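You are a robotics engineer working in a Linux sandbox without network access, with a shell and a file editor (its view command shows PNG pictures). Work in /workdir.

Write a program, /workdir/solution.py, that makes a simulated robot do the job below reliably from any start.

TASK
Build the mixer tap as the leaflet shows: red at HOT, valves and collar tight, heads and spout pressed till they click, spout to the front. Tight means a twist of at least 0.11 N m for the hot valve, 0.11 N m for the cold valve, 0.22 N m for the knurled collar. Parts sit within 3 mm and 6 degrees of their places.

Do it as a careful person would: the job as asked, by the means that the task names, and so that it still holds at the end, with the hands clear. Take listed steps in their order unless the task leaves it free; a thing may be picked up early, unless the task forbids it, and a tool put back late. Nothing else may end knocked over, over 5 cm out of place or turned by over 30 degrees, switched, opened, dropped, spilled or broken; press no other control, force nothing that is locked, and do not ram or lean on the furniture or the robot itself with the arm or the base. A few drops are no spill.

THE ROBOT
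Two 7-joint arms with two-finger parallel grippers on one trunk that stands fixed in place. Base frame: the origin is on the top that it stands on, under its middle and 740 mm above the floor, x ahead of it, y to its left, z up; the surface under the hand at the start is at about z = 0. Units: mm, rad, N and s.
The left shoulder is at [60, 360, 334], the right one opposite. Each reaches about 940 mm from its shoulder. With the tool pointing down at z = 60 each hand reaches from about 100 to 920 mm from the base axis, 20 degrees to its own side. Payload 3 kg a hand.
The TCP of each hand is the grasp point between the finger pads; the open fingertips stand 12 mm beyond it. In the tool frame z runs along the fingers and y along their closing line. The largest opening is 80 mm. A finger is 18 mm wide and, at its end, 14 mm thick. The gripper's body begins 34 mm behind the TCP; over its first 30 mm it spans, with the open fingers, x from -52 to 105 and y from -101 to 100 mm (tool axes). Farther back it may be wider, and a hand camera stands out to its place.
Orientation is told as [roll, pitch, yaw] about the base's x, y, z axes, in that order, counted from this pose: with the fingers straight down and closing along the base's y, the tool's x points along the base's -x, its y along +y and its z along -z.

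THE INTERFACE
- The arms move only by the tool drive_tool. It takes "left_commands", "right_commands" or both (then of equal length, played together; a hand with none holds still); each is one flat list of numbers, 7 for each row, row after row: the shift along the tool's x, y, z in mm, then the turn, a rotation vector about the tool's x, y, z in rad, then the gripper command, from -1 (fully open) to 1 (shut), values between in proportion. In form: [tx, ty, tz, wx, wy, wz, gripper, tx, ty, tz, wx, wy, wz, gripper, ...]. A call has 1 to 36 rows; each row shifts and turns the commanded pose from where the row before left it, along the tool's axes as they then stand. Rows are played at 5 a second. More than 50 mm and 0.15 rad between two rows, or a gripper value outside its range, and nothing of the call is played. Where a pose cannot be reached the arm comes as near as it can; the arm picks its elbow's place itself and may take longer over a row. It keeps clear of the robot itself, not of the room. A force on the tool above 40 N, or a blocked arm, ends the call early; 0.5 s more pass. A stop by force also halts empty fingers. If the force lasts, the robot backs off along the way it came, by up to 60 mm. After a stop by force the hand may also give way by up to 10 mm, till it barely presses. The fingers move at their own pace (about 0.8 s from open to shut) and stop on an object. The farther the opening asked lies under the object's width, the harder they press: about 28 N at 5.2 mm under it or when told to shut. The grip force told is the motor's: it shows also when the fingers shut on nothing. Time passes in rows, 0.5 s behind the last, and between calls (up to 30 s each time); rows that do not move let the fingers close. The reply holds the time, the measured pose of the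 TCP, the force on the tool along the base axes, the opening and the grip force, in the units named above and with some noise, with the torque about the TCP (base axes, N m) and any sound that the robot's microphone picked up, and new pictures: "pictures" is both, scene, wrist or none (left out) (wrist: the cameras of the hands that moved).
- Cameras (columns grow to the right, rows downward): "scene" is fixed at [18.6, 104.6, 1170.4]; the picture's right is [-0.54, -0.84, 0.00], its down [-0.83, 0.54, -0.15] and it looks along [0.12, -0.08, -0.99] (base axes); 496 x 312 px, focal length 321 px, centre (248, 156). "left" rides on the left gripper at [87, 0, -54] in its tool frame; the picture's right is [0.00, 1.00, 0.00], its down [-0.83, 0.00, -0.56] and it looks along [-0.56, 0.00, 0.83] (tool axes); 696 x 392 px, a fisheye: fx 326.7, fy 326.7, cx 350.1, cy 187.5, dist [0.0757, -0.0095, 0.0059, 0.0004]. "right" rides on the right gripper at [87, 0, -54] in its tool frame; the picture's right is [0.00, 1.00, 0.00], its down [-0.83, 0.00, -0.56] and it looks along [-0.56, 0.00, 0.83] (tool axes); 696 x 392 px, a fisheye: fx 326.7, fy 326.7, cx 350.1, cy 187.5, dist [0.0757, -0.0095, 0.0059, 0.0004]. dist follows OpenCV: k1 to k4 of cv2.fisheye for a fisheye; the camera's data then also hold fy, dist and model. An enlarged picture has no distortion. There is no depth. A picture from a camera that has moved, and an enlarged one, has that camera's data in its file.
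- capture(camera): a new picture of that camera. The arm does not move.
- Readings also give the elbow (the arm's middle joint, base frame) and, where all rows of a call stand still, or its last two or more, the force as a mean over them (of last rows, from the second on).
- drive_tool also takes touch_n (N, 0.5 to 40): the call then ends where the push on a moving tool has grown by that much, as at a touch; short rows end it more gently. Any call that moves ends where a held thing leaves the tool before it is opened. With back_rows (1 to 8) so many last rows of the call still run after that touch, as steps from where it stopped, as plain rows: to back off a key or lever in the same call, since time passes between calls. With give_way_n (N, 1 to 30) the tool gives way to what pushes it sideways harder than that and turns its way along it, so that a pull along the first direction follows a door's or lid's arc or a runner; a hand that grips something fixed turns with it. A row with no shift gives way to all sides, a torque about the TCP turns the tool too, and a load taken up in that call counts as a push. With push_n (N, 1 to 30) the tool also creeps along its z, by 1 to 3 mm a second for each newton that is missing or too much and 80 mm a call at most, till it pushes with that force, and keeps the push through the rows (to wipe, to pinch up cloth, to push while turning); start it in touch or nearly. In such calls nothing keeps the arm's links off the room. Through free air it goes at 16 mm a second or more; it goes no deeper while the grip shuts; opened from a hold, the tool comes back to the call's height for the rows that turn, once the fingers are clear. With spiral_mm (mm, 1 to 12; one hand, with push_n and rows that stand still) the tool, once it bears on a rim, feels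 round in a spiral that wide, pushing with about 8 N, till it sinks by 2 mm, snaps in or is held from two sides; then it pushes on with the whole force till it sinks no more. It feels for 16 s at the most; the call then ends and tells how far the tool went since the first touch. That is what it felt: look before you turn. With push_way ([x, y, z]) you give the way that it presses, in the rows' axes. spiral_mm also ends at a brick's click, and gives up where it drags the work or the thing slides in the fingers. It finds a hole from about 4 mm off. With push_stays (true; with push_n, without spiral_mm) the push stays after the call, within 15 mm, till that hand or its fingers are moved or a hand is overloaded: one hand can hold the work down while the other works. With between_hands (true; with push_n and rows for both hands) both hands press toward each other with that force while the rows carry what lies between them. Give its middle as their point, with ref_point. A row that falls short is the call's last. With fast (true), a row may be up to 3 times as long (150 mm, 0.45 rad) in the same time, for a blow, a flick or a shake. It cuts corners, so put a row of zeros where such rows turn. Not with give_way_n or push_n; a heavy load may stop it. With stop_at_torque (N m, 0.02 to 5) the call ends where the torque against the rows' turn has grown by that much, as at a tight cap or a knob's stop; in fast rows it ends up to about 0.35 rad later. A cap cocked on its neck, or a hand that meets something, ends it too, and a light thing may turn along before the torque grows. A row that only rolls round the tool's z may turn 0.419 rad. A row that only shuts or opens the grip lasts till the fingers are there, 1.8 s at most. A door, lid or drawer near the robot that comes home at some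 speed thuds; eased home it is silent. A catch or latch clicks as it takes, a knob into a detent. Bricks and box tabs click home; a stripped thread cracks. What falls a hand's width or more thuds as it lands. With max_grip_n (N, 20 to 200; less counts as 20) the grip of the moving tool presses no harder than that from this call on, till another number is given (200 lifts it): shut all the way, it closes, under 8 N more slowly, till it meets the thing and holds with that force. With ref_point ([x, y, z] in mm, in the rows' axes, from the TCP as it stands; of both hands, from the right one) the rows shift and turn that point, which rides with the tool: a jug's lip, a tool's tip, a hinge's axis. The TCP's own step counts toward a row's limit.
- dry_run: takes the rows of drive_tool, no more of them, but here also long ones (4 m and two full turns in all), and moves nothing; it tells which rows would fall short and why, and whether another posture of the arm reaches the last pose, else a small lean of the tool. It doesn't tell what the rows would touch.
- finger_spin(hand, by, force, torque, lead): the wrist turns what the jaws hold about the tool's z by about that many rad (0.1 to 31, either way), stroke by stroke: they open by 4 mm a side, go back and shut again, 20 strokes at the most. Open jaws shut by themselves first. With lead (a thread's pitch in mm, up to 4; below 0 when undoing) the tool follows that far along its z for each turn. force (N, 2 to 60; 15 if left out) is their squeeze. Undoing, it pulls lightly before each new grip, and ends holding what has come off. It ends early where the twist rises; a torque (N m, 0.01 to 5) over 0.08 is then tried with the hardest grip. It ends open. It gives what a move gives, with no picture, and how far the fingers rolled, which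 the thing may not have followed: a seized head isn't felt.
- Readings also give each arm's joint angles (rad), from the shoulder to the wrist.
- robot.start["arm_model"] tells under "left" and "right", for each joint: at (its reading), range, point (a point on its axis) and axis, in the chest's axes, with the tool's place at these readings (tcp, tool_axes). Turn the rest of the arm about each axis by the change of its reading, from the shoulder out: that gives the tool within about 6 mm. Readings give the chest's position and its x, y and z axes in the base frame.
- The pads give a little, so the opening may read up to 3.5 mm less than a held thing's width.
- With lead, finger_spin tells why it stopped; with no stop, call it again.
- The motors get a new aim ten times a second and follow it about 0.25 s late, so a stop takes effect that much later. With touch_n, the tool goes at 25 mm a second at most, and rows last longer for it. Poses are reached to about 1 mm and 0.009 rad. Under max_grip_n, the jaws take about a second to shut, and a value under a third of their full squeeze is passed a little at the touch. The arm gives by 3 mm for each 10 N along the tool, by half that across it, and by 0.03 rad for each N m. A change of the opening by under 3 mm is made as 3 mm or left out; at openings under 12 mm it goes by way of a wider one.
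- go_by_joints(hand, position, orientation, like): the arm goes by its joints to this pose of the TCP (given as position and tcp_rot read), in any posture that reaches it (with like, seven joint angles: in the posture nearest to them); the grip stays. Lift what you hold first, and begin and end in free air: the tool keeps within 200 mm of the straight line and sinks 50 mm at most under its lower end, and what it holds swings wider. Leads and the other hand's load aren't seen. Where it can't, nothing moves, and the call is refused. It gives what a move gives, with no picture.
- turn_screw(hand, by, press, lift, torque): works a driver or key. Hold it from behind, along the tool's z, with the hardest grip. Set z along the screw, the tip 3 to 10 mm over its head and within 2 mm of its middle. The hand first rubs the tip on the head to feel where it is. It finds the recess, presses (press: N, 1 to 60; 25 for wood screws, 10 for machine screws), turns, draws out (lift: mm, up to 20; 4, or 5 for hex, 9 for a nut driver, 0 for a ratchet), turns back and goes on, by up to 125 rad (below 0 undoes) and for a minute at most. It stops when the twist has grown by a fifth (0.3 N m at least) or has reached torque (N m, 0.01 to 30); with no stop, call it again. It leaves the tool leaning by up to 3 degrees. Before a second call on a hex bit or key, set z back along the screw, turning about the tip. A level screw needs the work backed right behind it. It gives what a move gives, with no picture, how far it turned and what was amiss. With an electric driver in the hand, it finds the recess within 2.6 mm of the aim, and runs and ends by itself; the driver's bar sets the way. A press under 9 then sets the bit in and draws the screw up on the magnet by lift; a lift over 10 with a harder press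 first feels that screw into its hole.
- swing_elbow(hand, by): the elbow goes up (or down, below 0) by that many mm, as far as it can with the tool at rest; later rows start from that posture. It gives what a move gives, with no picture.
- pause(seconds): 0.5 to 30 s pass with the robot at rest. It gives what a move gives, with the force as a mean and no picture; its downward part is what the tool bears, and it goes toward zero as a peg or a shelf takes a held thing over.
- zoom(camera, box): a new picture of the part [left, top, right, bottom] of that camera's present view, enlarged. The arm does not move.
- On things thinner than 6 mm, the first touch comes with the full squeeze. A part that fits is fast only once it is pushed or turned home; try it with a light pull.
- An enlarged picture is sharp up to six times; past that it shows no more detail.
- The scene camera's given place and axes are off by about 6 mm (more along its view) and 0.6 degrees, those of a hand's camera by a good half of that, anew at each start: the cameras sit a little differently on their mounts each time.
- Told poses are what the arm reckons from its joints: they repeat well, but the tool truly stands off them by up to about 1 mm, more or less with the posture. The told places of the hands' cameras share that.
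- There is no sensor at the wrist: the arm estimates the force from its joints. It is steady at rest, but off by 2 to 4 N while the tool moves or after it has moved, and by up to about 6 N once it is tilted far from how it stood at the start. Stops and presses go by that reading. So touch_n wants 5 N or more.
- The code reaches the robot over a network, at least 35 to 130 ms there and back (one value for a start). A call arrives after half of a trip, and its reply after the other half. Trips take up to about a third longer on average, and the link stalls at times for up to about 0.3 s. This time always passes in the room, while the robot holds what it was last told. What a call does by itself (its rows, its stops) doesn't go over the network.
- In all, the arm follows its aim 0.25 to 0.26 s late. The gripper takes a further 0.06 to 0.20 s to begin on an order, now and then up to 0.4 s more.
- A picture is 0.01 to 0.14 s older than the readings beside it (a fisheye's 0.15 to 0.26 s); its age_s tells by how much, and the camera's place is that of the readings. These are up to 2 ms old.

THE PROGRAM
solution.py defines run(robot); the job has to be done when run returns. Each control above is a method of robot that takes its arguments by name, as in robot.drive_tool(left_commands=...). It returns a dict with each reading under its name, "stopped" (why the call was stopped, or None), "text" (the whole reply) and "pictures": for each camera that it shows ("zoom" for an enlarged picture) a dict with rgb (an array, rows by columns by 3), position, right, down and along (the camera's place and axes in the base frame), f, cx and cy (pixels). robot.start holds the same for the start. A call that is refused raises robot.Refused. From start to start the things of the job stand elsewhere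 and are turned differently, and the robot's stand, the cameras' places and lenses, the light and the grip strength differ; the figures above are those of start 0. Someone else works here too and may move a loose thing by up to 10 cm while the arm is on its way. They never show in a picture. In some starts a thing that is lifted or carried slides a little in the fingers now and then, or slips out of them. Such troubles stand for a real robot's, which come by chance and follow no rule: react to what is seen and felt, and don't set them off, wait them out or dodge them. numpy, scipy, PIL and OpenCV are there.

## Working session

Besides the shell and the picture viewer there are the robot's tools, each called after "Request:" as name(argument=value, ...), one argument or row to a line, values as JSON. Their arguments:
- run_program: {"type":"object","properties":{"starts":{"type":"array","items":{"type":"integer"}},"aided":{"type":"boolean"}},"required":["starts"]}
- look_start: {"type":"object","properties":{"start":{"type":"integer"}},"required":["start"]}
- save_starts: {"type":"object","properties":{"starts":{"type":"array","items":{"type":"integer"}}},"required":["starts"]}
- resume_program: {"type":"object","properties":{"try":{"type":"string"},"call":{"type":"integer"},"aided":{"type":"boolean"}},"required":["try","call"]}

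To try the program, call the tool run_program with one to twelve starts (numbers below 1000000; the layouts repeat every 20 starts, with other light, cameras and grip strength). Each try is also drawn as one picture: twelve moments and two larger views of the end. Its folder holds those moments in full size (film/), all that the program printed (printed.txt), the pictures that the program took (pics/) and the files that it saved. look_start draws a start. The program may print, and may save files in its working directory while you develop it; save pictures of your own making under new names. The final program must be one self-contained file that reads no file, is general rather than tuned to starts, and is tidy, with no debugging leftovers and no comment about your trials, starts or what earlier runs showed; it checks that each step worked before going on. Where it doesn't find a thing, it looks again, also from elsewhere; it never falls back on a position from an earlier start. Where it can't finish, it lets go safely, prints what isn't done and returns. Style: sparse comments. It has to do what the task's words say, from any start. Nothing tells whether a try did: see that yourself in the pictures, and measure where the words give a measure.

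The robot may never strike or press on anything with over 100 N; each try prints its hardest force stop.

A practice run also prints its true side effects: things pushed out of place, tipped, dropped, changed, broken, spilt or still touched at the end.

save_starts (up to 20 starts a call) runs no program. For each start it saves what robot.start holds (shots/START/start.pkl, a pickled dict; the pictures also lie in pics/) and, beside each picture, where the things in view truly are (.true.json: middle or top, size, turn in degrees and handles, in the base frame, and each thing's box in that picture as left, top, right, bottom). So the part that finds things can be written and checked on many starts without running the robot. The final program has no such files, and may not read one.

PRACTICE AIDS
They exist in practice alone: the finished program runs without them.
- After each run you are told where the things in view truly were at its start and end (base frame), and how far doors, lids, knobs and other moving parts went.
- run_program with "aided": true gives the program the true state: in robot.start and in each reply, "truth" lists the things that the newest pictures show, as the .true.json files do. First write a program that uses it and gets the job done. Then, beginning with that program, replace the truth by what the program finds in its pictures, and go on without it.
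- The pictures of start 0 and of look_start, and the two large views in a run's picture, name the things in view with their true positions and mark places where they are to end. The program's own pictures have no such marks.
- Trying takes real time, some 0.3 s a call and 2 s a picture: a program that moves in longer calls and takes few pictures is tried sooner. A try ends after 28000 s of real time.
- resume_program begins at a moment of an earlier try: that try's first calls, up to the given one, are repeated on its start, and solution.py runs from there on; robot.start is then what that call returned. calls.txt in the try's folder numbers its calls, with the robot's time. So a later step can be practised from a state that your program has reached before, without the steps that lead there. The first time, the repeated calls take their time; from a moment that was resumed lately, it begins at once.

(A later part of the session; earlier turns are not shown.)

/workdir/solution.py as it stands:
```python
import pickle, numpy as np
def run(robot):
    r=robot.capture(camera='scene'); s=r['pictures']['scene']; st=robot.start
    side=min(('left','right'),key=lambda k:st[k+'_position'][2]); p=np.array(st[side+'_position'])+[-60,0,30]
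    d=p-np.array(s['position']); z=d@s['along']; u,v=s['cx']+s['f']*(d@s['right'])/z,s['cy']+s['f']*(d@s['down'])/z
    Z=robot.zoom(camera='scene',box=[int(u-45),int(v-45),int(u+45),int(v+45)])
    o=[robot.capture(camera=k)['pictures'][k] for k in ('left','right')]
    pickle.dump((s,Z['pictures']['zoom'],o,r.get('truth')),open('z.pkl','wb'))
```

```bash
cd /workdir && cat src/d_arm.py && cat dev/ed.py dev/mk.sh
```

```text
# ---------------------------------------------------------------- moving

class Setback(Exception):
    """A step did not work; it may be tried again."""


class Missing(Setback):
    """A part has to be looked for again."""


class Lost(Exception):
    """A part is nowhere to be seen."""


def required(result, complaint):
    if result is None:
        raise Setback(complaint)
    return result


class Arm:
    """One arm with its gripper and camera. Both arms share the newest readings."""

    def __init__(self, robot, side, readings):
        self.robot, self.side, self.readings = robot, side, readings
        self.lens = robot.start['pictures'][side]
        self.mount, self.mount_axes = MOUNT, MOUNT_AXES
        self.asked_opening = self.opening
        self.load, self.way_out, self.clicked = None, None, False

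    def read(self, name):
        return np.array(self.readings[f'{self.side}_{name}'], float)

    p = property(lambda self: self.read('position'))
    R = property(lambda self: Rotation.from_euler('xyz', self.read('tcp_rot')).as_matrix() @ TOOL_DOWN)
    q = property(lambda self: self.read('joint angles'))
    opening = property(lambda self: float(self.read('grip_width')))

    def tool(self):
        balls = hand_balls(max(self.opening, self.asked_opening))
        return balls if self.load is None else np.vstack([balls, self.load.balls()])

    def call(self, control, **arguments):
        reply = getattr(self.robot, control)(**arguments)
        self.readings.update(reply)
        self.clicked |= any(line.startswith('heard') and ('snap' in line or 'click' in line) for line in reply['text'].split('\n'))
        if self.load is not None and self.opening < self.load.width - 5:
            load, self.load = self.load, None
            load.part.foot = self.p + self.R @ load.foot
            raise Missing(f'the {load.part.name} slipped out of the fingers')
        return reply

    def drive(self, rows, **options):
        grip = float(np.clip(1 - self.asked_opening / 40, -1, 1))
        commands = [float(v) for row in rows for v in (*row, grip)]
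        return self.call('drive_tool', **{self.side + '_commands': commands}, **options)

    def rows_to(self, p, R, step):
        twist = Rotation.from_matrix(self.R.T @ R).as_rotvec()
        shift = p - self.p
        n = int(np.clip(np.ceil(max(np.linalg.norm(shift) / step, np.linalg.norm(twist) / 0.12)), 1, 34))
        return [[*(shift / n @ self.R @ rotation(twist * i / n)), *(twist / n)] for i in range(n)]

    def line(self, p, R, step=20., rest=0, **options):
        return self.drive(self.rows_to(p, R, step) + [[0] * 6] * rest, **options)

    def reach(self, p, R, step=20., **options):
        """A straight move that has to arrive."""
        reply = self.line(p, R, step, **options)
        if reply['stopped']:
            self.rest(1.)
        if reply['stopped'] or np.linalg.norm(self.p - p) > 5:
            raise Setback(f'the {self.side} hand was held up')

    def withdraw(self):
        if self.way_out is not None:
            self.line(self.way_out, self.R, step=8)
            self.way_out = None

    def settle(self, p, R):
        for _ in range(4):
            if np.linalg.norm((self.p - p) * [1, 1, 0.3]) < 0.5 and Rotation.from_matrix(self.R.T @ R).magnitude() < 0.01:
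                break
            self.drive(0.55 * np.array(self.rows_to(p, R, 20.)))

    def in_reach(self, points, R):
        steps = np.diff([self.p, *points], axis=0) @ R
        commands = [float(v) for step in steps for v in (*step, 0, 0, 0, np.clip(1 - self.asked_opening / 40, -1, 1))]
        return 'fall short' not in self.robot.dry_run(**{self.side + '_commands': commands})['text']

    def jump(self, q):
        _, _, p, R = forward(self.side, q)
        try:
            reply = self.call('go_by_joints', hand=self.side, position=p.tolist(), like=q.tolist(),
                              orientation=Rotation.from_matrix(R @ TOOL_DOWN).as_euler('xyz').tolist())
        except self.robot.Refused:
            if abs(q - self.q).max() > 0.45:
                raise
            reply = self.line(p, R, step=10, touch_n=15)
        if reply['stopped']:
            self.rest(1.)
            raise Setback(f'the {self.side} arm was stopped on its way')

    def roll(self, angle, sink=0., **options):
        n = int(abs(angle) / 0.11) + 1
        return self.drive([[0, 0, sink / n, 0, 0, angle / n]] * n, **options)

    def roll_to(self, R):
        self.roll(Rotation.from_matrix(self.R.T @ R).as_rotvec()[2])

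    def rest(self, seconds=0.5):
        return self.call('pause', seconds=seconds)

    def set_opening(self, width):
        self.asked_opening = width
        return self.drive([[0] * 6] * 2)

    def camera(self, picture):
        return View(picture, self.p + self.R @ self.mount, self.R @ self.mount_axes)

    def picture(self):
        self.rest()
        return self.camera(self.robot.capture(camera=self.side)['pictures'][self.side])

    def enlarged(self, box):
        return self.robot.zoom(camera=self.side, box=[int(v) for v in box])['pictures']['zoom']

    def close_up(self, point, half):
        """An enlarged picture of at least `half` mm around a point."""
        self.rest()
        whole = self.camera(self.lens)
        px = int(np.clip(half * whole.scale(point), 58, whole.size[1] // 2))
        middle = np.clip(whole.project(point), px, whole.size - px).astype(int)
        return self.camera(self.enlarged([*(middle - px), *(middle + px)]))

    def view_of(self, part, foot, axes):
        if part.height > 100:
            return self.picture()
        return self.close_up(foot + axes[:, 2] * part.height / 2, 40)

    def push_down(self, force, **options):
        return self.drive([[0] * 6] * 10, push_n=force, push_way=(-UP @ self.R).tolist(), **options)

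    def calibrate(self):
        self.set_opening(80)
        lens = View(self.lens, MOUNT, MOUNT_AXES)
        columns = lens.project([[5, -50, -4], [5, 50, -4]])[:, 0].astype(int)
        pictures = [self.enlarged([u - 66, lens.size[1] - 132, u + 66, lens.size[1]]) for u in columns]
        mount, axes, share = fit_mount(pictures, self.opening)
        if share > 0.7:
            self.mount, self.mount_axes = mount, axes
        return share > 0.7
def sub(f, *pairs):
    f='/workdir/src/'+f; s=open(f).read()
    for a,b in zip(pairs[::2],pairs[1::2]):
        assert s.count(a)==1,(f,s.count(a),a)
        s=s.replace(a,b)
    open(f,'w').write(s)
def between(f,a,b,new):
    f='/workdir/src/'+f; s=open(f).read(); assert s.count(a)==1,(f,s.count(a),a)
    i=s.index(a); j=s.index(b,i+1) if b else len(s)
    open(f,'w').write(s[:i]+new+s[j:])
cd /workdir; cat src/[a-z]_*.py $@ dev/wrap.py > solution.py
```

```bash
cd /workdir && cat src/i_handling.py src/j_job.py
```

```text
# ---------------------------------------------------------------- fetching

SWIVEL = np.array([0, 0.7, -0.7])
Plan = namedtuple('Plan', 'merit pick')


class Handler:
    """Takes parts from the bench and brings them over their places."""

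    def __init__(self, room, bench):
        self.room, self.bench, self.arms = room, bench, list(room.arms.values())

    def pick_stance(self, arms, part, grips):
        rim = part.middle + 8 * UP + 12 * heading(ROUND[::6])
        return self.room.stance(arms, grips, part.approach(grips.R), [part.name], watched=rim)

    def place_stance(self, arm, load):
        part = load.part
        yaws, penalty = (np.pi + SWIVEL, 2.5 * abs(SWIVEL)) if isinstance(part, Spout) else (ROUND[::2], 0)
        grips = load.grips(self.bench.seat(part.seat) + part.rest * UP, self.bench.axes @ turn(2, yaws), part.width + 14, penalty)
        return self.room.stance([arm], grips, (part.entry + 48 - part.rest) * UP, [part.name, 'seats'])

    def plan(self, part):
        """The best way to take a part so that it can be fitted, or turned up, without a new grip; or None."""
        best = None
        for grips in part.grips():
            for arm in self.arms:
                hopeless = best is not None and -grips.penalty[0] < best.merit
                pick = None if hopeless else self.pick_stance([arm], part, grips)
                place = pick and (pick._replace(merit=0.) if part.toppled else self.place_stance(arm, Load(part, pick.p, pick.R)))
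                if place and (best is None or pick.merit + place.merit > best.merit):
                    best = Plan(pick.merit + place.merit, pick)
        return best

    def look_closely(self, arm, part):
        view, expected = arm.view_of(part, part.foot, part.axes), copy(part)
        for _ in range(3):
            score, foot, axes = part.match(view, part.middle) if part.toppled else part.refit(view)
            note('look', part.name, score, foot, foot - part.foot, axes[:, 0], axes[:, 2])
            if score < (0.45 if part.toppled else part.least_score):
                raise Missing(f'the {part.name} is not where it was')
            shift = flat_distance(foot, part.foot)
            self.bench.note(part, foot, axes)
            if shift < 3.5:
                break
        if flat_distance(part.middle, expected.middle) > 8 or np.linalg.norm(part.axes - expected.axes) > 0.6:
            raise Setback(f'the {part.name} has moved')

    def descend(self, stance, p, R):
        """Goes down to a pose near the stance's own, feeling for anything in the way."""
        arm, hover = stance.arm, p + stance.hover - stance.p
        self.room.failed.append(stance)
        arm.reach(hover, R)
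        if not arm.in_reach([(hover + p) / 2, p], R):
            raise Setback(f'the {arm.side} arm falls short')
        arm.way_out = hover
        for point in np.linspace(hover, p, 2 if self.room.link_gap(arm) > 70 else 7)[1:]:
            if arm.line(point, R, step=5, touch_n=10)['stopped'] or np.linalg.norm(arm.p - point) > 4:
                raise Setback(f'the {arm.side} hand met something')
            if self.room.link_gap(arm) < 10:
                raise Setback(f'the {arm.side} arm swings too near to something')
        self.room.failed.pop()
        arm.settle(p, R)

    def come_over(self, part, stance):
        """Takes up a stance over the part and gives its pose, corrected by a close look."""
        arm, hold = stance.arm, Load(part, stance.p, stance.R)
        arm.set_opening(stance.opening)
        self.room.take_up(stance)
        self.look_closely(arm, part)
        p, R = hold.tool_pose(part.foot, part.axes)
        if self.room.thing_gap(placed(arm.tool(), p, R), [part.name]) < 0:
            raise Setback(f'no room at the {part.name}')
        return p, R

    def take(self, part, stance):
        arm = stance.arm
        self.descend(stance, *self.come_over(part, stance))
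        arm.set_opening(0)
        if arm.opening < 5:
            raise Missing(f'the fingers missed the {part.name}')
        arm.load = Load(part, arm.p, arm.R)
        arm.load.centre()
        arm.load.width, arm.load.origin = arm.opening, stance
        del self.room.solids[part.name]
        try:
            self.lift(arm)
        except Setback:
            if arm.load:
                self.let_go(arm)
            raise
        arm.withdraw()
        if not part.toppled:
            self.check_hold(arm)
        return arm

    def lift(self, arm):
        """Lifts the held part clear. The spout catches on its block's rim, so it is eased out."""
        part = arm.load.part
        top = arm.p[2] + part.lift
        if not (isinstance(part, Spout) and part.stands):
            return arm.reach(at_height(arm.p, top), arm.R, step=4, touch_n=20)
        for nudge in ((-2, 0), (-2, 0), (0, 2), (2, -4), (2, 2)):
            arm.line(arm.p + part.axes[:, :2] @ nudge, arm.R)
            if not arm.line(at_height(arm.p, top), arm.R, step=2, touch_n=18, give_way_n=2)['stopped']:
                return None
            arm.line(arm.p - UP, arm.R)
        raise Setback('the spout sticks in its block')

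    def check_hold(self, arm):
        load = arm.load
        score, foot, axes = load.look(arm)
        note('hold', score, foot - load.foot, Rotation.from_matrix(axes @ load.axes.T).as_rotvec() * 57.3, truly(arm))
        if score > 0.5 and (isinstance(load.part, Spout) or np.linalg.norm(foot - load.foot) > 2):
            load.foot, load.axes = foot, axes
            note('updated', truly(arm))

    def let_go(self, arm):
        load, arm.load = arm.load, None
        self.bench.note(load.part, arm.p + arm.R @ load.foot, arm.R @ load.axes)
        arm.set_opening(min(arm.opening + 16, 80))
        if isinstance(load.part, Spout) and load.part.stands:
            arm.way_out = arm.p + load.part.approach(arm.R) / 2
        arm.withdraw()

    def free_spots(self, part, count):
        """Bare spots of the bench in easy reach, picked at random, each with a penalty for being far or cramped."""
        spots = self.room.random.choice(GRID[self.bench.bare & (abs(GRID[..., 0] - 410) < 160) & (abs(GRID[..., 1]) < 640)], count)
        room = self.room.thing_gap(np.column_stack([spots + 110 * UP, np.full(count, 110.)])[:, None], [part.name])
        penalty = np.maximum(30 - room, 0) / 30 + np.linalg.norm(spots - part.foot, axis=1) / 900
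        return spots[room > 10], penalty[room > 10]

    def spare_place(self, arm, load):
        """A stance in which to put a part down where it can be taken well; or None. A toppled one gets a quarter turn."""
        part = load.part
        hand = part.axes @ load.axes.T
        for least, angle in product(np.linspace(-1.5, -5, 8), (1.57, 1.35, 0) if part.toppled else (0,)):
            pose = hand @ turn(1, np.copysign(angle, -hand[2, 0])) @ load.axes if angle else part.rest_axes(part.axes)
            spots, penalty = self.free_spots(part, 120)
            axes = turn(2, self.room.random.choice(ROUND, len(spots))) @ pose
            grips = load.grips(part.foot_at(spots, axes), axes, 80, penalty + 1.5 * (part.toppled and not angle))
            stance = self.room.stance([arm], grips, HOVER * UP, [part.name])
            if stance and stance.merit > least:
                moved = copy(part)
                moved.foot, moved.axes, moved.ground = *part.settled(stance.p + stance.R @ load.foot, stance.R @ load.axes), 0.
                plan = self.room.thing_gap(placed(part.balls(), moved.foot, moved.axes), [part.name]) > 15 and self.plan(moved)
                if plan and plan.merit > max(least, -2.4):
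                    return stance
        return None

    def lower(self, stance, p, R, depth, slack):
        """Feels the held part down to a pose over the last `depth` mm, searching if it stays more than `slack` short."""
        arm = stance.arm
        self.descend(stance._replace(p=stance.p + depth * UP), p + depth * UP, R)
        arm.line(p - 2 * UP, R, step=2, touch_n=6)
        if arm.p[2] - p[2] > slack:
            arm.push_down(10, spiral_mm=4)

    def put_down(self, stance):
        part = stance.arm.load.part
        self.room.take_up(stance)
        self.lower(stance, stance.p - 2 * UP, stance.R, 14, np.inf)
        self.let_go(stance.arm)
        self.bench.note(part, *part.settled(part.foot, part.axes))

    def put_back(self, arm):
        part, stance = arm.load.part, arm.load.origin
        self.room.travel(arm, stance.posture)
        self.lower(stance, *arm.load.tool_pose(part.foot, part.axes), part.lift, 10)
        self.let_go(arm)

    def move_out(self, part, pick):
        """Puts the part down at a free spot, if this hold allows it."""
        note('move_out', part.name, pick.merit)
        if not self.spare_place(pick.arm, Load(part, pick.p, pick.R)):
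            self.room.failed.append(pick)
            return
        arm = self.take(part, pick)
        self.put_down(required(self.spare_place(arm, arm.load), f'no free spot for the {part.name}'))

    def openness(self, part, shift):
        """How far a part would stand from the tall things around it after a shift."""
        above = np.array([[[*(part.middle + shift + 60 * UP), 0.]]])
        return np.log(np.clip(self.room.hand_room(above, [part.name]), 0, 90) + 15).sum()

    def push_plan(self, part, arm, load):
        """A stance with the held spout's stem behind a part, the stroke from there and the part's shift; or None."""
        shifts = sorted(np.vstack([length * heading(ROUND[::2]) for length in (0, 30, 55, 80)]), key=lambda s: -self.openness(part, s))
        body, shares = placed(part.balls(), part.foot, part.axes), np.linspace(0, 1, 7)[:, None, None]
        skip = [part.name, load.part.name]
        for shift in takewhile(any, shifts):
            behind = unit(shift) * ((body[:, 3] + (part.middle - body[:, :3]) @ unit(shift)).max() + 15)
            grips = load.grips(at_height(part.middle - behind, part.ground + 8), turn(2, ROUND), load.part.width + 14)
            stroke = shift + 6 * unit(shift)
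            tools = placed(np.vstack([hand_balls(grips.opening[0]), load.balls()]), grips.p, grips.R)
            clear = np.min(self.room.hand_room(tools[:, None] + shares * [*stroke, 0], skip), (0, 2)) > 1
            gaps = self.room.thing_gap(body + shares * [*shift, 0], skip)
            if clear.any() and gaps.min() > min(gaps[0], 0) - 1:
                stance = self.room.stance([arm], Grips(*(values[clear] for values in grips)), HOVER * UP, skip)
                if stance:
                    return stance, stroke, shift
        return None

    def push_out(self, part):
        """Slides a part that no hand can get at toward open bench, with the spout's stem as a longer finger."""
        spout = self.bench.spout
        holds = spout.grips() if spout is not part and spout.stands and spout.name in self.room.solids else []
        picks = filter(None, (self.pick_stance([arm], spout, grips) for grips in holds for arm in self.arms))
        plans = [(pick, self.push_plan(part, pick.arm, Load(spout, pick.p, pick.R))) for pick in picks]
        plans = [Plan(pick.merit + push[0].merit + 5 * self.openness(part, push[2]), pick) for pick, push in plans if push]
        arm = self.take(spout, best_fit(required(plans or None, f'no hand can get at the {part.name}')).pick)
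        stance, stroke, shift = required(self.push_plan(part, arm, arm.load), f'no room behind the {part.name}')
        note('push', part.name, stance.merit, shift)
        self.room.take_up(stance)
        self.descend(stance, stance.p, stance.R)
        arm.line(stance.p + stroke, stance.R, step=4, touch_n=10)
        self.bench.note(part, part.foot + shift * flat_distance(arm.p, stance.p) / np.linalg.norm(stroke), part.axes)
        arm.way_out = arm.p + HOVER * UP - 5 * unit(shift)
        arm.withdraw()
        self.put_back(arm)

    def fetch(self, part):
        """Takes a part, after setting it on its foot or moving it out of a corner if need be."""
        for _ in range(7):
            plan = self.plan(part)
            note('=====', part.name, plan and plan.merit)
            merit = plan.merit if plan else -np.inf
            cornered = merit < -2.5 and not (isinstance(part, Spout) and part.stands)
            pick = cornered and self.pick_stance(self.arms, part, self.room.roomiest(part.awkward_grips, [part.name]))
            if pick and pick.merit > merit + 1.5:
                self.move_out(part, pick)
            elif plan and part.toppled:
                self.move_out(part, plan.pick)
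            elif plan:
                return self.take(part, plan.pick)
            else:
                self.push_out(part)
        raise Setback(f'the {part.name} cannot be taken upright')

    def bring(self, arm):
        """Carries the held part over its seat."""
        stance = required(self.place_stance(arm, arm.load), f'the {arm.load.part.name} cannot be brought to its seat')
        self.room.take_up(stance)
        upright = stance.R @ arm.load.axes
        self.check_hold(arm)
        return stance, upright


# ---------------------------------------------------------------- building

TRIES = 9
PITCH = 2.
STROKE = np.pi / 3


class Builder:
    """The leaflet's steps, each checked and tried again after a setback."""

    def __init__(self, robot):
        readings = dict(robot.start)
        self.robot = robot
        self.room = Room({side: Arm(robot, side, readings) for side in OTHER})
        self.arms = list(self.room.arms.values())
        self.stages = [[Valve('hot valve', HOT, 'red'), Valve('cold valve', COLD, 'blue')],
                       [Shroud('hot shroud', HOT), Shroud('cold shroud', COLD)],
                       [Head('hot head', HOT, 'red'), Head('cold head', COLD, 'blue')],
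                       [Bush('bush', MIDDLE)], [Collar('collar', MIDDLE)], [Spout('spout', MIDDLE)]]
        self.undone = sum(self.stages, [])
        self.bench = Bench(self.room, self.undone)
        self.hands = Handler(self.room, self.bench)

    def aim(self, arm, part):
        """The seat's axis, measured anew from where the hand stands if it shows a clear rim."""
        spot = self.bench.seat(part.seat)
        if part.target is not None:
            score, found, _ = part.target.trace(arm.close_up(spot + part.entry * UP, 30), upright(), spot[:2], [1, 1], 2.5)
            note('aim', score, found, found - spot)
            if score > 0.6 and flat_distance(found, spot) < 2.5:
                return (spot + 2 * found) / 3
        return spot

    def insert(self, stance, axes):
        arm, part = stance.arm, stance.arm.load.part
        p, R = arm.load.tool_pose(self.aim(arm, part) + part.rest * UP, axes)
        depth = part.entry - part.rest
        slack = depth - 5 if part.clicks else 4
        arm.clicked = False
        self.hands.lower(stance, p, R, depth + 6, slack)
        note('short', arm.p - p)
        if isinstance(part, Spout) and arm.p[2] - p[2] < depth / 2:
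            self.check_front(arm)
        for _ in range(3):
            if part.clicks and not arm.clicked and arm.p[2] - p[2] < slack + 2:
                arm.push_down(30, give_way_n=3)
        if part.clicks and not arm.clicked and arm.p[2] - p[2] < 5:
            arm.line(arm.p - 16 * UP, arm.R, step=1, touch_n=34)
        if not (arm.clicked if part.clicks else arm.p[2] - p[2] < slack):
            raise Setback(f'the {part.name} did not go home')
        self.bench.loose.remove(part)
        self.hands.let_go(arm)

    def check_front(self, arm):
        """The spout locks as it clicks, so one that points aside is let go in its seat to be taken anew."""
        self.hands.check_hold(arm)
        outlet = arm.R @ arm.load.axes[:, 0] @ self.bench.axes
        note('front', outlet)
        if outlet[0] > 0 or abs(outlet[1]) > 0.045:
            self.hands.let_go(arm)
            raise Setback('the spout does not point to the front')

    def stand_over(self, part, sweep=0.):
        grips = grips_at(self.bench.seat(part.seat) + (part.home + part.grip_height + 2) * UP, ROUND, 0, part.width + 10)
        stance = required(self.room.stance(self.arms, grips, HOVER * UP, [part.name, 'seats'], sweep), f'no room over the {part.name}')
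        stance.arm.set_opening(stance.opening)
        self.room.take_up(stance)
        return stance

    def feel_height(self, stance, part):
        """The height of a fitted part's foot, from a light touch on its top."""
        arm, offset = stance.arm, part.height + FINGERTIP
        arm.set_opening(1)
        self.hands.descend(stance._replace(hover=stance.p), at_height(stance.p, arm.p[2]), stance.R)
        arm.way_out = stance.hover
        arm.line(at_height(stance.p, part.home + offset - 4), stance.R, step=2, touch_n=7)
        height = arm.p[2] - offset
        arm.withdraw()
        note('felt', part.name, height)
        return height

    def tighten(self, part):
        """Screws the part down stroke by stroke until the torque has stopped the hand three times running."""
        stance = self.stand_over(part, STROKE / 2 + 0.1)
        arm, proud = stance.arm, self.feel_height(stance, part) - part.home
        arm.set_opening(stance.opening)
        self.hands.descend(stance, stance.p + proud * UP, stance.R)
        lead, stops = PITCH * STROKE / (2 * np.pi), 0
        for left in np.arange(proud, -3, -lead):
            arm.roll_to(stance.R @ turn(2, -STROKE / 2 - 0.1))
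            arm.set_opening(0)
            stops = stops + 1 if arm.roll(STROKE, lead * (left > 0), stop_at_torque=part.twist)['stopped'] else 0
            while 0 < stops < 3 and arm.roll(0.3, stop_at_torque=part.twist)['stopped']:
                stops += 1
            arm.set_opening(stance.opening)
            if stops == 3:
                break
        note('strokes', left, stops)
        arm.roll_to(stance.R)
        arm.withdraw()
        if stops < 3:
            raise Setback(f'the {part.name} does not get tight')
        self.confirm_home(stance, part)

    def confirm_home(self, stance, part):
        height = self.feel_height(stance, part)
        self.bench.note(part, self.bench.seat(part.seat) + height * UP, np.eye(3))
        if abs(height - part.home) > 1.5:
            raise Setback(f'the {part.name} is not home')

    def fit(self, part):
        if part in self.bench.loose:
            holder = next((arm for arm in self.arms if arm.load and arm.load.part is part), None)
            if holder is None:
                self.empty_hands()
                if part.name not in self.room.solids:
                    self.bench.find_again(part)
            self.insert(*self.hands.bring(holder or self.hands.fetch(part)))
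        if part.twist:
            self.tighten(part)
        if isinstance(part, Bush):
            self.confirm_home(self.stand_over(part), part)
        done(self, part)
        self.undone.remove(part)

    def back_off(self):
        for arm in self.arms:
            if arm.load is None and arm.asked_opening < 5:
                arm.set_opening(min(arm.opening + 14, 80))
            arm.withdraw()

    def persist(self, step, *part):
        for tries_left in range(TRIES - 1, -1, -1):
            try:
                self.back_off()
                if tries_left % 3 == 0:
                    self.empty_hands()
                return step(*part)
            except (Setback, self.robot.Refused) as setback:
                note('SETBACK', setback)
                if isinstance(setback, Missing) and part[0] in self.bench.loose:
                    self.room.solids.pop(part[0].name, None)
                if not tries_left:
                    raise

    def empty_hands(self):
        for arm in self.arms:
            if arm.load:
                self.hands.put_back(arm)

    def build(self):
        for arm in self.arms:
            arm.calibrate()
        self.persist(self.bench.survey)
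        self.persist(self.bench.measure_seats)
        for stage in self.stages:
            for part in sorted(stage, key=lambda part: not part.stands):
                self.persist(self.fit, part)

    def stand_clear(self):
        self.empty_hands()
        for arm in self.arms:
            self.room.park(arm)


def run(robot):
    builder = Builder(robot)
    try:
        builder.build()
    except (Setback, Lost, robot.Refused) as setback:
        print(f'Stopped: {setback}. Not fitted: {", ".join(part.name for part in builder.undone)}.')
    try:
        builder.persist(builder.stand_clear)
    except (Setback, robot.Refused) as setback:
        print(f'The hands are not parked: {setback}.')
```

```bash
cd /workdir && cat src/f_parts.py
```

```text
# ---------------------------------------------------------------- the parts

HOVER = 65.
FINGERTIP = 12.
PLAIN, COLOURED, BRASS = (0, 0), (1, 0), (0, 1)
BODY, FACE, CAP = (0, 1), (0, 2), (1, 1)
DARK, FAINT, LIGHT = 1, 0, -1
ROUND = np.arange(48) * np.pi / 24
NEAR = np.linspace(-1.3, 1.3, 20)
FAR = NEAR + np.pi
SPOUT_PLAY = np.array([5, 5, 5, 0.05, 0.05, 0.05])


def best_fit(fits):
    return max(fits, key=lambda fit: fit[0])


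def upright(z=0.):
    return lambda x: (at_height(x, z), np.eye(3))


def grips_at(spot, yaw, tilt, opening, penalty=0., lean=0., aside=0., ground=0.):
    """Holds with the fingertips just clear of the ground; a positive tilt raises the camera's side."""
    yaw, tilt, opening, penalty, lean, aside = np.broadcast_arrays(np.atleast_1d(yaw), tilt, opening, penalty, lean, aside)
    R = turn(2, yaw) @ TOOL_DOWN @ turn(0, lean) @ turn(1, tilt)
    p = spot + aside[:, None] * R[..., 0]
    lowest = ground + 2 + 9 * abs(R[:, 2, 0]) + (opening / 2 + 14) * abs(R[:, 2, 1]) + 12 * abs(R[:, 2, 2])
    return Grips(p + R[..., 2] * (np.maximum(lowest - p[:, 2], 0) / R[:, 2, 2])[:, None], R, opening, penalty)


def between(dice, low, high):
    """Turns rows of numbers from 0 to 1 into one array of values for each range."""
    return (low + dice[:, :len(low)] * np.subtract(high, low)).T


def round_marks(eye, rings, sides=()):
    """Edge points, tangents and kinds of a turned thing, as seen from a point in its own axes.

    A ring is (height, radius, kind, arc); its kind tells how the inside looks. A side is (low, high, radius).
    """
    z, radius, kind, angle = np.hstack([np.broadcast_arrays(*ring) for ring in rings] + [
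        np.broadcast_arrays(np.linspace(low, high, 10), r, LIGHT, way * np.arccos(min(r / np.hypot(*eye[:2]), 1)))
        for low, high, r in sides for way in (1, -1)])
    angle = angle + np.arctan2(eye[1], eye[0])
    tangents = heading(angle + np.where(kind == LIGHT, -1, 1) * np.pi / 2)
    tangents[len(z) - 20 * len(sides):] = UP
    return radius[:, None] * heading(angle) + np.outer(z, UP), tangents, kind


class Shape:
    """Something round that is known by its edges."""
    least_contrast, least_score = 0.15, 0.33
    rings = sides = ()

    def __init__(self, *rings):
        self.rings = rings

    def marks(self, eye):
        return round_marks(eye, self.rings, self.sides)

    def image(self, view):
        return view.shades()

    def trace(self, view, pose, guess, spread, search, sure=(DARK,)):
        """Fits the edges of the thing at pose(x) to a picture; gives a score (0 to 1), its foot and its axes.

        Edges of the kinds in `sure` have to show the right way round; the others count either way.
        """
        foot, axes = pose(guess)
        marks = self.marks((view.position - foot) @ axes)
        used = marks[2] != FAINT if LIGHT in sure else view.shows(view.project(foot + marks[0] @ axes.T))
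        if np.count_nonzero(marks[2][used] != FAINT) < 15:
            return 0., foot, axes
        points, tangents, kinds = (m[used] for m in marks)
        image, either_way, px = self.image(view), ~np.isin(kinds, sure), view.scale(foot + axes @ points.mean(0))

        def outline(x):
            foot, axes = pose(x)
            return view.edge(foot + points @ axes.T, tangents @ axes.T)

        x, share = find_outline(image, outline, guess, np.array(spread, float), px, search, either_way)
        uv, normals = outline(x)
        contrast = np.median(rise(image, uv, max(0.8 * px, 1.5) * normals, either_way)[kinds != FAINT])
        return share * np.clip(contrast / (self.least_contrast if sure else Shape.least_contrast), 0, 1) ** 3, *pose(x)


class Seat(Shape):
    """A brass seat on the tap's plate, seen from straight above."""

    def __init__(self, top, radius):
        super().__init__((top, radius, LIGHT, ROUND))
        self.top = top

    def image(self, view):
        return np.minimum(view.tint('brass'), 0.6)


class Part(Shape):
    """A part of the tap. Its foot meets the tap at the height `entry`, is let go at `rest` and ends at `home`."""
    sections = pieces = ()
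    width = grip_height = entry = rest = home = twist = target = on_side = None
    clicks = False
    lift, leeway = 18, 7

    def __init__(self, name, seat, colour=None):
        self.name, self.seat, self.colour = name, seat, colour
        self.foot, self.axes, self.ground = None, np.eye(3), 0.
        self.height = self.sections[-1][1]

    kind = property(lambda self: (type(self), self.colour))
    middle = property(lambda self: self.foot + self.axes[:, 2] * self.height / 2)
    bearing = property(lambda self: np.arctan2(self.axes[1, 2], self.axes[0, 2]))
    stands = property(lambda self: self.axes[2, 2] > 0.8)
    lies = property(lambda self: abs(self.axes[2, 2]) <= 0.8)
    toppled = property(lambda self: self.on_side is not None and not self.stands)

    def solids(self):
        return [Solid(self.foot + self.axes[:, 2] * (low + high) / 2, [radius + 0.5, (high - low) / 2], self.axes, barrel=True)
                for low, high, radius, _ in self.sections]

    def balls(self):
        return np.array([[0, 0, (low + high) / 2, np.hypot(radius, (high - low) / 2)] for low, high, radius, _ in self.sections])

    def foot_at(self, spot, axes):
        """Where its foot is when it touches down with its middle over a spot."""
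        rise = np.mean(axes[..., 2, 2])
        depth = max(radius * np.sqrt(abs(1 - rise ** 2)) - (z - self.height / 2) * rise for *ends, radius, _ in self.sections for z in ends)
        return spot + depth * UP - axes[..., 2] * self.height / 2

    def rest_axes(self, axes):
        """The way of resting on the bench that is nearest to these axes."""
        if abs(axes[2, 2]) > 0.8:
            return turn(1, 0 if axes[2, 2] > 0 else np.pi)
        return turn(2, np.arctan2(axes[1, 2], axes[0, 2])) @ turn(1, np.pi / 2)

    def settled(self, foot, axes):
        rest = self.rest_axes(axes)
        return self.foot_at(at_height(foot + axes[:, 2] * self.height / 2, 0), rest), rest

    def grip_spot(self):
        if self.toppled:
            return self.foot + self.axes[:, 2] * self.height * (0.7 if self.lies else 0.3)
        return self.foot + self.grip_height * UP

    def grips(self):
        """Groups of grips that hold the part alike, the best first. Those of a toppled part allow a quarter turn."""
        if self.toppled:
            return [grips_at(self.grip_spot(), self.bearing + swing if self.lies else ROUND, tilt, self.width + 18, ground=self.ground)
                    for swing, tilt in ((0, 0.85), (np.pi, -0.5))]
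        return [grips_at(self.grip_spot(), ROUND, tilt, self.width + 14, 2 * abs(tilt), ground=self.ground) for tilt in (0, 0.3, -0.3, 0.6)]

    def approach(self, R):
        """Where the open hand comes from."""
        return HOVER * unit(UP - R[..., 2])

    def side_holds(self):
        """Penalty, place along it, turn of the hand and opening of each way to take it when it lies."""
        return [(0, self.height / 2, 0, self.width + 12), (0.3, self.height / 2, np.pi / 2, self.height + 12)]

    def awkward_grips(self, dice):
        """All sorts of holds, good enough to move the part to a better spot."""
        if not self.lies:
            yaw, tilt, lean, rise = between(dice, [0, -0.7, -0.15, 0], [2 * np.pi, 0.9, 0.15, self.leeway])
            spots = self.grip_spot() + np.outer(rise - self.width / 2 * abs(lean), UP)
            return grips_at(spots, yaw, tilt, self.width + 9 + 20 * abs(lean), abs(tilt) + 5 * abs(lean) + rise / 8, lean, ground=self.ground)
        holds = np.array(self.side_holds())
        choice, tilt, skew, aside, rise = between(dice, [0, -0.6, -1, -6.5, 0], [len(holds) - 0.01, 0.8, 1, 6.5, 4])
        penalty, along, across, opening = holds[choice.astype(int)].T
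        skew = np.where(across == 0, 0.4, 0.1) * skew
        yaw = self.bearing + across + skew + np.pi * (choice % 1 > 0.5)
        return grips_at(self.foot + np.outer(along, self.axes[:, 2]), yaw, tilt, opening + 15 * abs(skew),
                        penalty + abs(tilt) + 3 * abs(skew) + abs(aside) / 10 + rise / 8, aside=aside, ground=self.ground + rise)

    def rests(self, view, pixel):
        """The ways it may rest at a spot of a picture: (pose, guesses, spread) for each."""
        return [(upright(self.ground), [view.on_level(pixel, self.ground + self.height - 2)[:2]], [3, 3])]

    def identify(self, view, pixel):
        return best_fit(self.fit(view, *rest) for rest in self.rests(view, pixel))

    def fit(self, view, pose, guesses, spread):
        return self.trace(view, pose, guesses[0], spread, 7, sure=(DARK, LIGHT))

    def match(self, view, point):
        """Compares its outline near a point, standing on either end or lying any way round, with the picture's edges."""
        px, search = 2.5, 24
        patch = Patch(view, point, 36 + search, px)
        coloured = np.clip(4 * patch.cut(view.tint(self.colour or 'blue')) - 0.9, 0, 1)
        seen = np.dstack([edge_directions(patch.cut(view.shades()), 0.012), coloured])
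        fits = []
        for tilt, z, bearing in [(end, self.height / 2, 0) for end in (0, np.pi)] + [(*self.on_side, a) for a in ROUND]:
            axes, middle = turn(2, bearing) @ turn(1, tilt), view.on_level(view.project(point), self.ground + z)
            drawing = Patch(view, middle, 36, px).drawn(middle - axes[:, 2] * self.height / 2, axes, self.pieces)
            edges, area = edge_directions(drawing, 1.), np.count_nonzero(drawing[..., 1])
            colours = (2 * drawing[..., 0] - (drawing[..., 1] > 0)) / area
            pattern = np.dstack([edges / np.linalg.norm(edges, axis=2).sum(), 0.5 * colours])
            _, score, _, shift = cv2.minMaxLoc(cv2.matchTemplate(seen, np.float32(pattern), cv2.TM_CCORR))
            middle = view.on_level(view.project(point) + (np.array(shift) - search * px) / patch.zoom, self.ground + z)
            fits.append((score - 0.5 * drawing[..., 0].sum() / area, middle - axes[:, 2] * self.height / 2, axes))
        return best_fit(fits)

    def locate(self, view, point):
        """Like identify, for a part that may have toppled."""
        if self.on_side is None:
            return self.identify(view, view.project(point))
        score, foot, axes = self.match(view, point)
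        if axes[2, 2] > 0.8:
            return self.identify(view, view.project(foot + (self.height - 2) * UP))
        return score, foot, axes

    def shifted(self, x):
        swing = turn(2, x[2] * self.lies)
        return self.middle + at_height(x, 0) + swing @ (self.foot - self.middle), swing @ self.axes

    def refit(self, view):
        return self.trace(view, self.shifted, np.zeros(3), [3, 3, 0.1], 7)


class ColouredPart(Part):
    """A part that is found by comparing a drawing of its coloured sections with the picture."""
    least_score = 0.5

    def refit(self, view):
        return self.fit(view, self.shifted, [np.zeros(3)], [3, 3, 0.1])

    def shown(self, axes):
        return self.sections

    def fit(self, view, pose, guesses, spread):
        foot, axes = pose(np.mean(guesses, 0))
        patch = Patch(view, foot + axes[:, 2] * self.height / 2, 40, 3)
        pieces = [(paint, (low, radius), (high, radius)) for low, high, radius, paint in self.shown(axes)]
        tints = patch.cut(np.dstack([view.tint(self.colour), view.tint('brass')]))
        pale = np.clip(np.percentile(tints[..., 0], 98.5) - 0.35, 0.12, 0.42)
        seen = np.clip(4 * (tints - np.float32([pale, 0.62])) + 0.5, 0, 1)
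        weights = np.float32([1, 0.3 * any(s[3] == BRASS for s in self.sections)])

        def misses(x, sigma):
            difference = (patch.drawn(*pose(x), pieces) - seen) * weights
            return blur(cv2.resize(difference, (80, 80), interpolation=cv2.INTER_AREA), sigma).ravel()

        def refined(guess):
            x = np.array(guess, float)
            for sigma in (3.5, 3.5, 2, 2, 1, 1, 0.6, 0.6, 0.6):
                steps = np.diag(spread) * 0.1 * max(sigma, 1)
                slopes = np.stack([misses(x + d, sigma) - misses(x - d, sigma) for d in steps], 1) / (0.2 * max(sigma, 1))
                x -= spread * np.linalg.solve(slopes.T @ slopes + np.eye(len(x)), slopes.T @ misses(x, sigma) + (x - guess) / spread)
            return x

        starts = sorted(guesses, key=lambda x: np.linalg.norm(misses(x, 2)))[:3]
        best = min(map(refined, starts), key=lambda x: np.linalg.norm(misses(x, 0.6)))
        pair = patch.drawn(*pose(best), pieces)[..., 0], seen[..., 0]
        return float(np.minimum(*pair).sum() / (np.maximum(*pair).sum() + 1)), *pose(best)


class Valve(ColouredPart):
    sections = ((0, 10.8, 8.8, COLOURED), (10.8, 18.5, 8.8, BRASS), (18.5, 29.8, 11.5, BRASS), (29.8, 35.5, 9.2, COLOURED),
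                (35.5, 58, 4, BRASS))
    width, grip_height, leeway = 24, 32, 4
    entry, rest, home, twist = 102, 90, 84, 0.4
    target = Shape((100.6, 9.8, DARK, ROUND))

    def marks(self, eye):
        rings = [(0.2, 8.8, LIGHT, NEAR if eye[2] > 0 else FAR), (10.8, 8.9, LIGHT, NEAR), (35.6, 9.2, LIGHT, FAR if eye[2] > 36 else NEAR)]
        return round_marks(eye, rings + [(29.8, 9.2, LIGHT, NEAR)] * bool(eye[2] > 30), [(1, 8, 8.9), (30, 34, 9.2)])

    def image(self, view):
        return view.tint(self.colour)

    def shown(self, axes):
        return self.sections[2:] if axes[2, 2] > 0.8 else self.sections

    def grips(self):
        if self.stands:
            return super().grips()
        return [grips_at(self.foot + 26.5 * self.axes[:, 2], self.bearing, tilt, 38, 0.75 - tilt, ground=self.ground) for tilt in (0.75, 0.6)]

    def side_holds(self):
        return [(0, 24, 0, 33), (0.2, 5, 0, 26), (0.3, 16, 0, 33), (0.3, 32, 0, 33), (0.5, 29, np.pi / 2, 67), (1.2, 49, 0, 18)]

    def lying(self, x):
        return at_height(x, self.ground + 11.3) - 20 * heading(x[2]), turn(2, x[2]) @ turn(1, np.pi / 2)

    def rests(self, view, pixel):
        spot = view.on_level(pixel, self.ground + 14)
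        return [(upright(self.ground + 4), [view.on_level(pixel, self.ground + 40)[:2]], [3, 3]),
                (self.lying, [at_height(spot + along * heading(a), a) for a in ROUND[::2] for along in (-14, 0, 14)], [3, 3, 0.2])]


class Head(ColouredPart):
    sections = ((0, 21.5, 20.6, PLAIN), (21.5, 26.3, 20.6, COLOURED), (26.3, 29.5, 15, COLOURED), (29.5, 32, 7, COLOURED))
    pieces = ((BODY, (0, 17), (6, 20.8), (21.5, 20.8)), (CAP, (21.5, 20.6), (26.5, 20.6), (30.5, 15), (32, 7)),
              (FACE, (0, 17)), (BODY, (0, 5.3)))
    on_side = np.pi / 2, 21
    rings = ((21.6, 21, LIGHT, NEAR), (26.8, 20.6, FAINT, NEAR), (0, 17.5, FAINT, NEAR), (27.2, 20, LIGHT, FAR))
    width, grip_height = 42, 19
    entry, rest, home, clicks = 142, 126.3, 126.3, True


class Shroud(Part):
    sections = ((0, 5, 22.3, PLAIN), (5, 43, 20, PLAIN))
    pieces = ((BODY, (0, 22.3), (3, 22.3), (6.5, 19.4)), (BODY, (6.5, 19.4), (33, 19), (40, 16), (43, 11)),
              (FACE, (0, 22.3)), (BODY, (0, 15.5)), (FACE, (43, 6.8)))
    on_side = np.pi / 2, 20
    rings = ((43.4, 6.82, DARK, ROUND), (0.5, 22.3, FAINT, NEAR))
    least_contrast = 0.6
    width, grip_height = 40, 38
    entry, rest, home = 142, 82, 82


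class Bush(Part):
    sections = ((0, 22, 12.7, PLAIN), (22, 25, 15.65, PLAIN))
    pieces = ((BODY, (0, 12.7), (22, 12.7)), (FACE, (22, 15.65), (25, 15.65)), (FACE, (0, 11.05)), (BODY, (25, 11.05)))
    on_side = 1.45, 14
    rings = ((25, 11.05, DARK, ROUND), (25, 15.65, LIGHT, ROUND), (0.6, 12.7, FAINT, NEAR))
    width, grip_height, leeway = 31, 29, 3
    entry, rest, home = 112, 97, 90
    target = Shape((112, 14, DARK, ROUND), (112, 15, LIGHT, FAR))


class Collar(Part):
    sections = ((0, 20, 21.5, PLAIN),)
    pieces = ((BODY, (0, 21.3), (18, 21.3), (20, 19.1)), (FACE, (0, 21.3)), (BODY, (0, 17)), (FACE, (20, 19.1)), (BODY, (20, 12)))
    on_side = np.pi / 2, 21
    rings = ((20.3, 12., DARK, ROUND), (20.3, 19.1, LIGHT, ROUND))
    width, grip_height = 43, 19
    entry, rest, home, twist = 115, 105.3, 99.1, 0.5
    target = Shape((115, 11.05, DARK, ROUND), (115, 15.65, LIGHT, ROUND))


class Spout(Part):
    """Its own x axis points to the outlet."""
    sections = ((0, 39, 10, PLAIN), (39, 48, 14, PLAIN), (48, 154, 11, PLAIN))
    rings = ((45.4, 13.8, LIGHT, ROUND), (48.3, 10.9, DARK, ROUND))
    width, grip_height, lift = 22, 146, 45
    entry, rest, home, clicks = 119, 81, 81, True

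    @staticmethod
    def bend(angles):
        return np.stack([60 - 60 * np.cos(angles), 0 * angles, 154 + 60 * np.sin(angles)], -1)

    def line(self):
        return np.vstack([np.outer(np.arange(54, 154, 5), UP), self.bend(np.linspace(0, np.pi, 38)), [[120, 0, 149], [120, 0, 144]]])

    def balls(self):
        centres = np.vstack([np.outer([10, 25, 42], UP), self.line()[::3], [[120, 0, 132]]])
        return np.column_stack([centres, np.full(len(centres), 13.)])

    def solids(self):
        corners = np.vstack([[0, 0, 10], self.bend(np.linspace(0, np.pi, 7)), [120, 0, 130]]) @ self.axes.T + self.foot
        return [rod(a, b, 14) for a, b in zip(corners, corners[1:])]

    def grips(self):
        if self.stands:
            ways = [(np.pi + swing, 0.7, penalty) for swing, penalty in ((1.05, 0), (-1.05, 0), (0.6, 0.4), (-0.6, 0.4), (0, 0.9))]
        else:
            ways = [(side * np.pi / 2, tilt, 0) for tilt in (-0.9, -1.3, 1.15, 1.4) for side in (1, -1)]
        holds = [grips_at(self.grip_height * UP, yaw, tilt, 44, penalty) for yaw, tilt, penalty in ways]
        return [hold._replace(p=self.foot + (hold.p - 5 * self.lies * hold.R[..., 2]) @ self.axes.T, R=self.axes @ hold.R) for hold in holds]

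    def awkward_grips(self, dice):
        line = self.foot + self.line() @ self.axes.T
        along = unit(np.gradient(line, axis=0))
        choice, tilt = between(dice, [8, -0.4], [36, 0.7])
        i = choice.astype(int)
        yaw = np.arctan2(along[i, 1], along[i, 0]) + np.pi * (choice % 1 > 0.5)
        return grips_at(line[i], yaw, tilt, 40, abs(i - 19) / 15 + abs(tilt) + 3 * abs(along[i, 2]))

    def approach(self, R):
        return R[..., 2] * [-170, -170, -60] if self.stands else super().approach(R)

    def rest_axes(self, axes):
        return turn(2, np.arctan2(axes[1, 0], axes[0, 0])) @ turn(0, np.copysign(np.pi / 2, axes[2, 1]))

    def marks(self, eye):
        centres = self.line()
        along, sight = unit(np.gradient(centres, axis=0)), eye - centres
        across = np.cross(along, sight)
        near = np.minimum(10.8 / np.linalg.norm(across, axis=1, keepdims=True), 1)
        toward, aside = 10.8 * near * unit(np.cross(across, along)), 10.8 * np.sqrt(1 - near ** 2) * unit(across)
        tube = np.vstack([centres + toward + aside, centres + toward - aside]), np.vstack([along, along]), np.zeros(2 * len(centres))
        outlet, *rest = round_marks(eye - [120, 0, 0], [(126, 12, LIGHT, NEAR), (140, 12, LIGHT, NEAR)])
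        marks = [np.concatenate(group) for group in zip(tube, (outlet + [120, 0, 0], *rest), super().marks(eye))]
        sight, offsets = unit(eye - marks[0])[:, None], centres - marks[0][:, None]
        beside = offsets - sight * np.maximum((offsets * sight).sum(-1, keepdims=True), 0)
        return [m[np.linalg.norm(beside, axis=-1).min(1) > 10.6] for m in marks]

    def refit(self, view):
        def pose(x):
            return self.foot + at_height(x, 0), rotation(x[2:]) @ self.axes

        if self.stands:
            return self.trace(view, pose, np.zeros(5), [3, 3, 0.005, 0.005, 0.01], 8)
        return self.fit_views([view], SPOUT_PLAY / 2)

    def fit_views(self, views, spread):
        def pose(x):
            return self.middle + x[:3] + rotation(x[3:]) @ (self.foot - self.middle), rotation(x[3:]) @ self.axes

        def outline(x):
            foot, axes = pose(x)
            return [view.edge(foot + points @ axes.T, tangents @ axes.T) for view, (points, tangents, _) in zip(views, marks)]

        marks = [self.marks((view.position - self.foot) @ self.axes) for view in views]
        x, share = fit_outline([np.nan_to_num(view.shades()) for view in views], outline, np.zeros(6), spread, (8, 6, 4, 3), True)
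        return share, *pose(x)


class Load:
    """A part in the fingers; foot and axes are in the tool frame."""

    def __init__(self, part, p, R):
        self.part, self.width, self.origin = part, 0., None
        self.foot, self.axes = (part.foot - p) @ R, R.T @ part.axes

    def balls(self):
        return placed(self.part.balls(), self.foot, self.axes)

    def tool_pose(self, foot, axes):
        R = axes @ self.axes.T
        return foot - R @ self.foot, R

    def grips(self, foot, axes, opening, penalty=0.):
        return Grips(*self.tool_pose(foot, axes), np.full(len(axes), opening), np.full(len(axes), penalty))

    def centre(self):
        """Closing fingers square the part and push it to their middle."""
        axis = self.axes[:, 2]
        if abs(axis[1]) < 0.5:
            self.axes = rotation(np.cross(axis, unit(axis * [1, 0, 1]))) @ self.axes
        self.foot[1] -= (self.foot + self.axes[:, 2] * self.part.height / 2)[1]

    def look(self, arm):
        """How the part sits in the fingers, as the camera sees it: a score, its foot and its axes."""
        def pose(x):
            swing = turn(1, x[3]) @ turn(0, x[4]) @ rotation(x[5] * self.axes[:, 2])
            return arm.p + arm.R @ (swing @ self.foot + x[:3]), arm.R @ swing @ self.axes

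        view = arm.view_of(self.part, *pose(np.zeros(6)))
        swivels, search = (0.02 * np.arange(-12, 13), 2) if isinstance(self.part, Spout) else ([0], 5)
        fits = []
        for slide, swivel in product((0, 7, 14, 21), swivels):
            guess = np.r_[-slide * arm.R[2], 0, 0, swivel]
            score, foot, axes = self.part.trace(view, pose, guess, [2, 0.5, 2, 0.1, 0.01, 0.01], search, ())
            fits.append((score - 0.07 * (slide > 0), foot, axes))
        score, foot, axes = best_fit(fits)
        return score, (foot - arm.p) @ arm.R, arm.R.T @ axes
```

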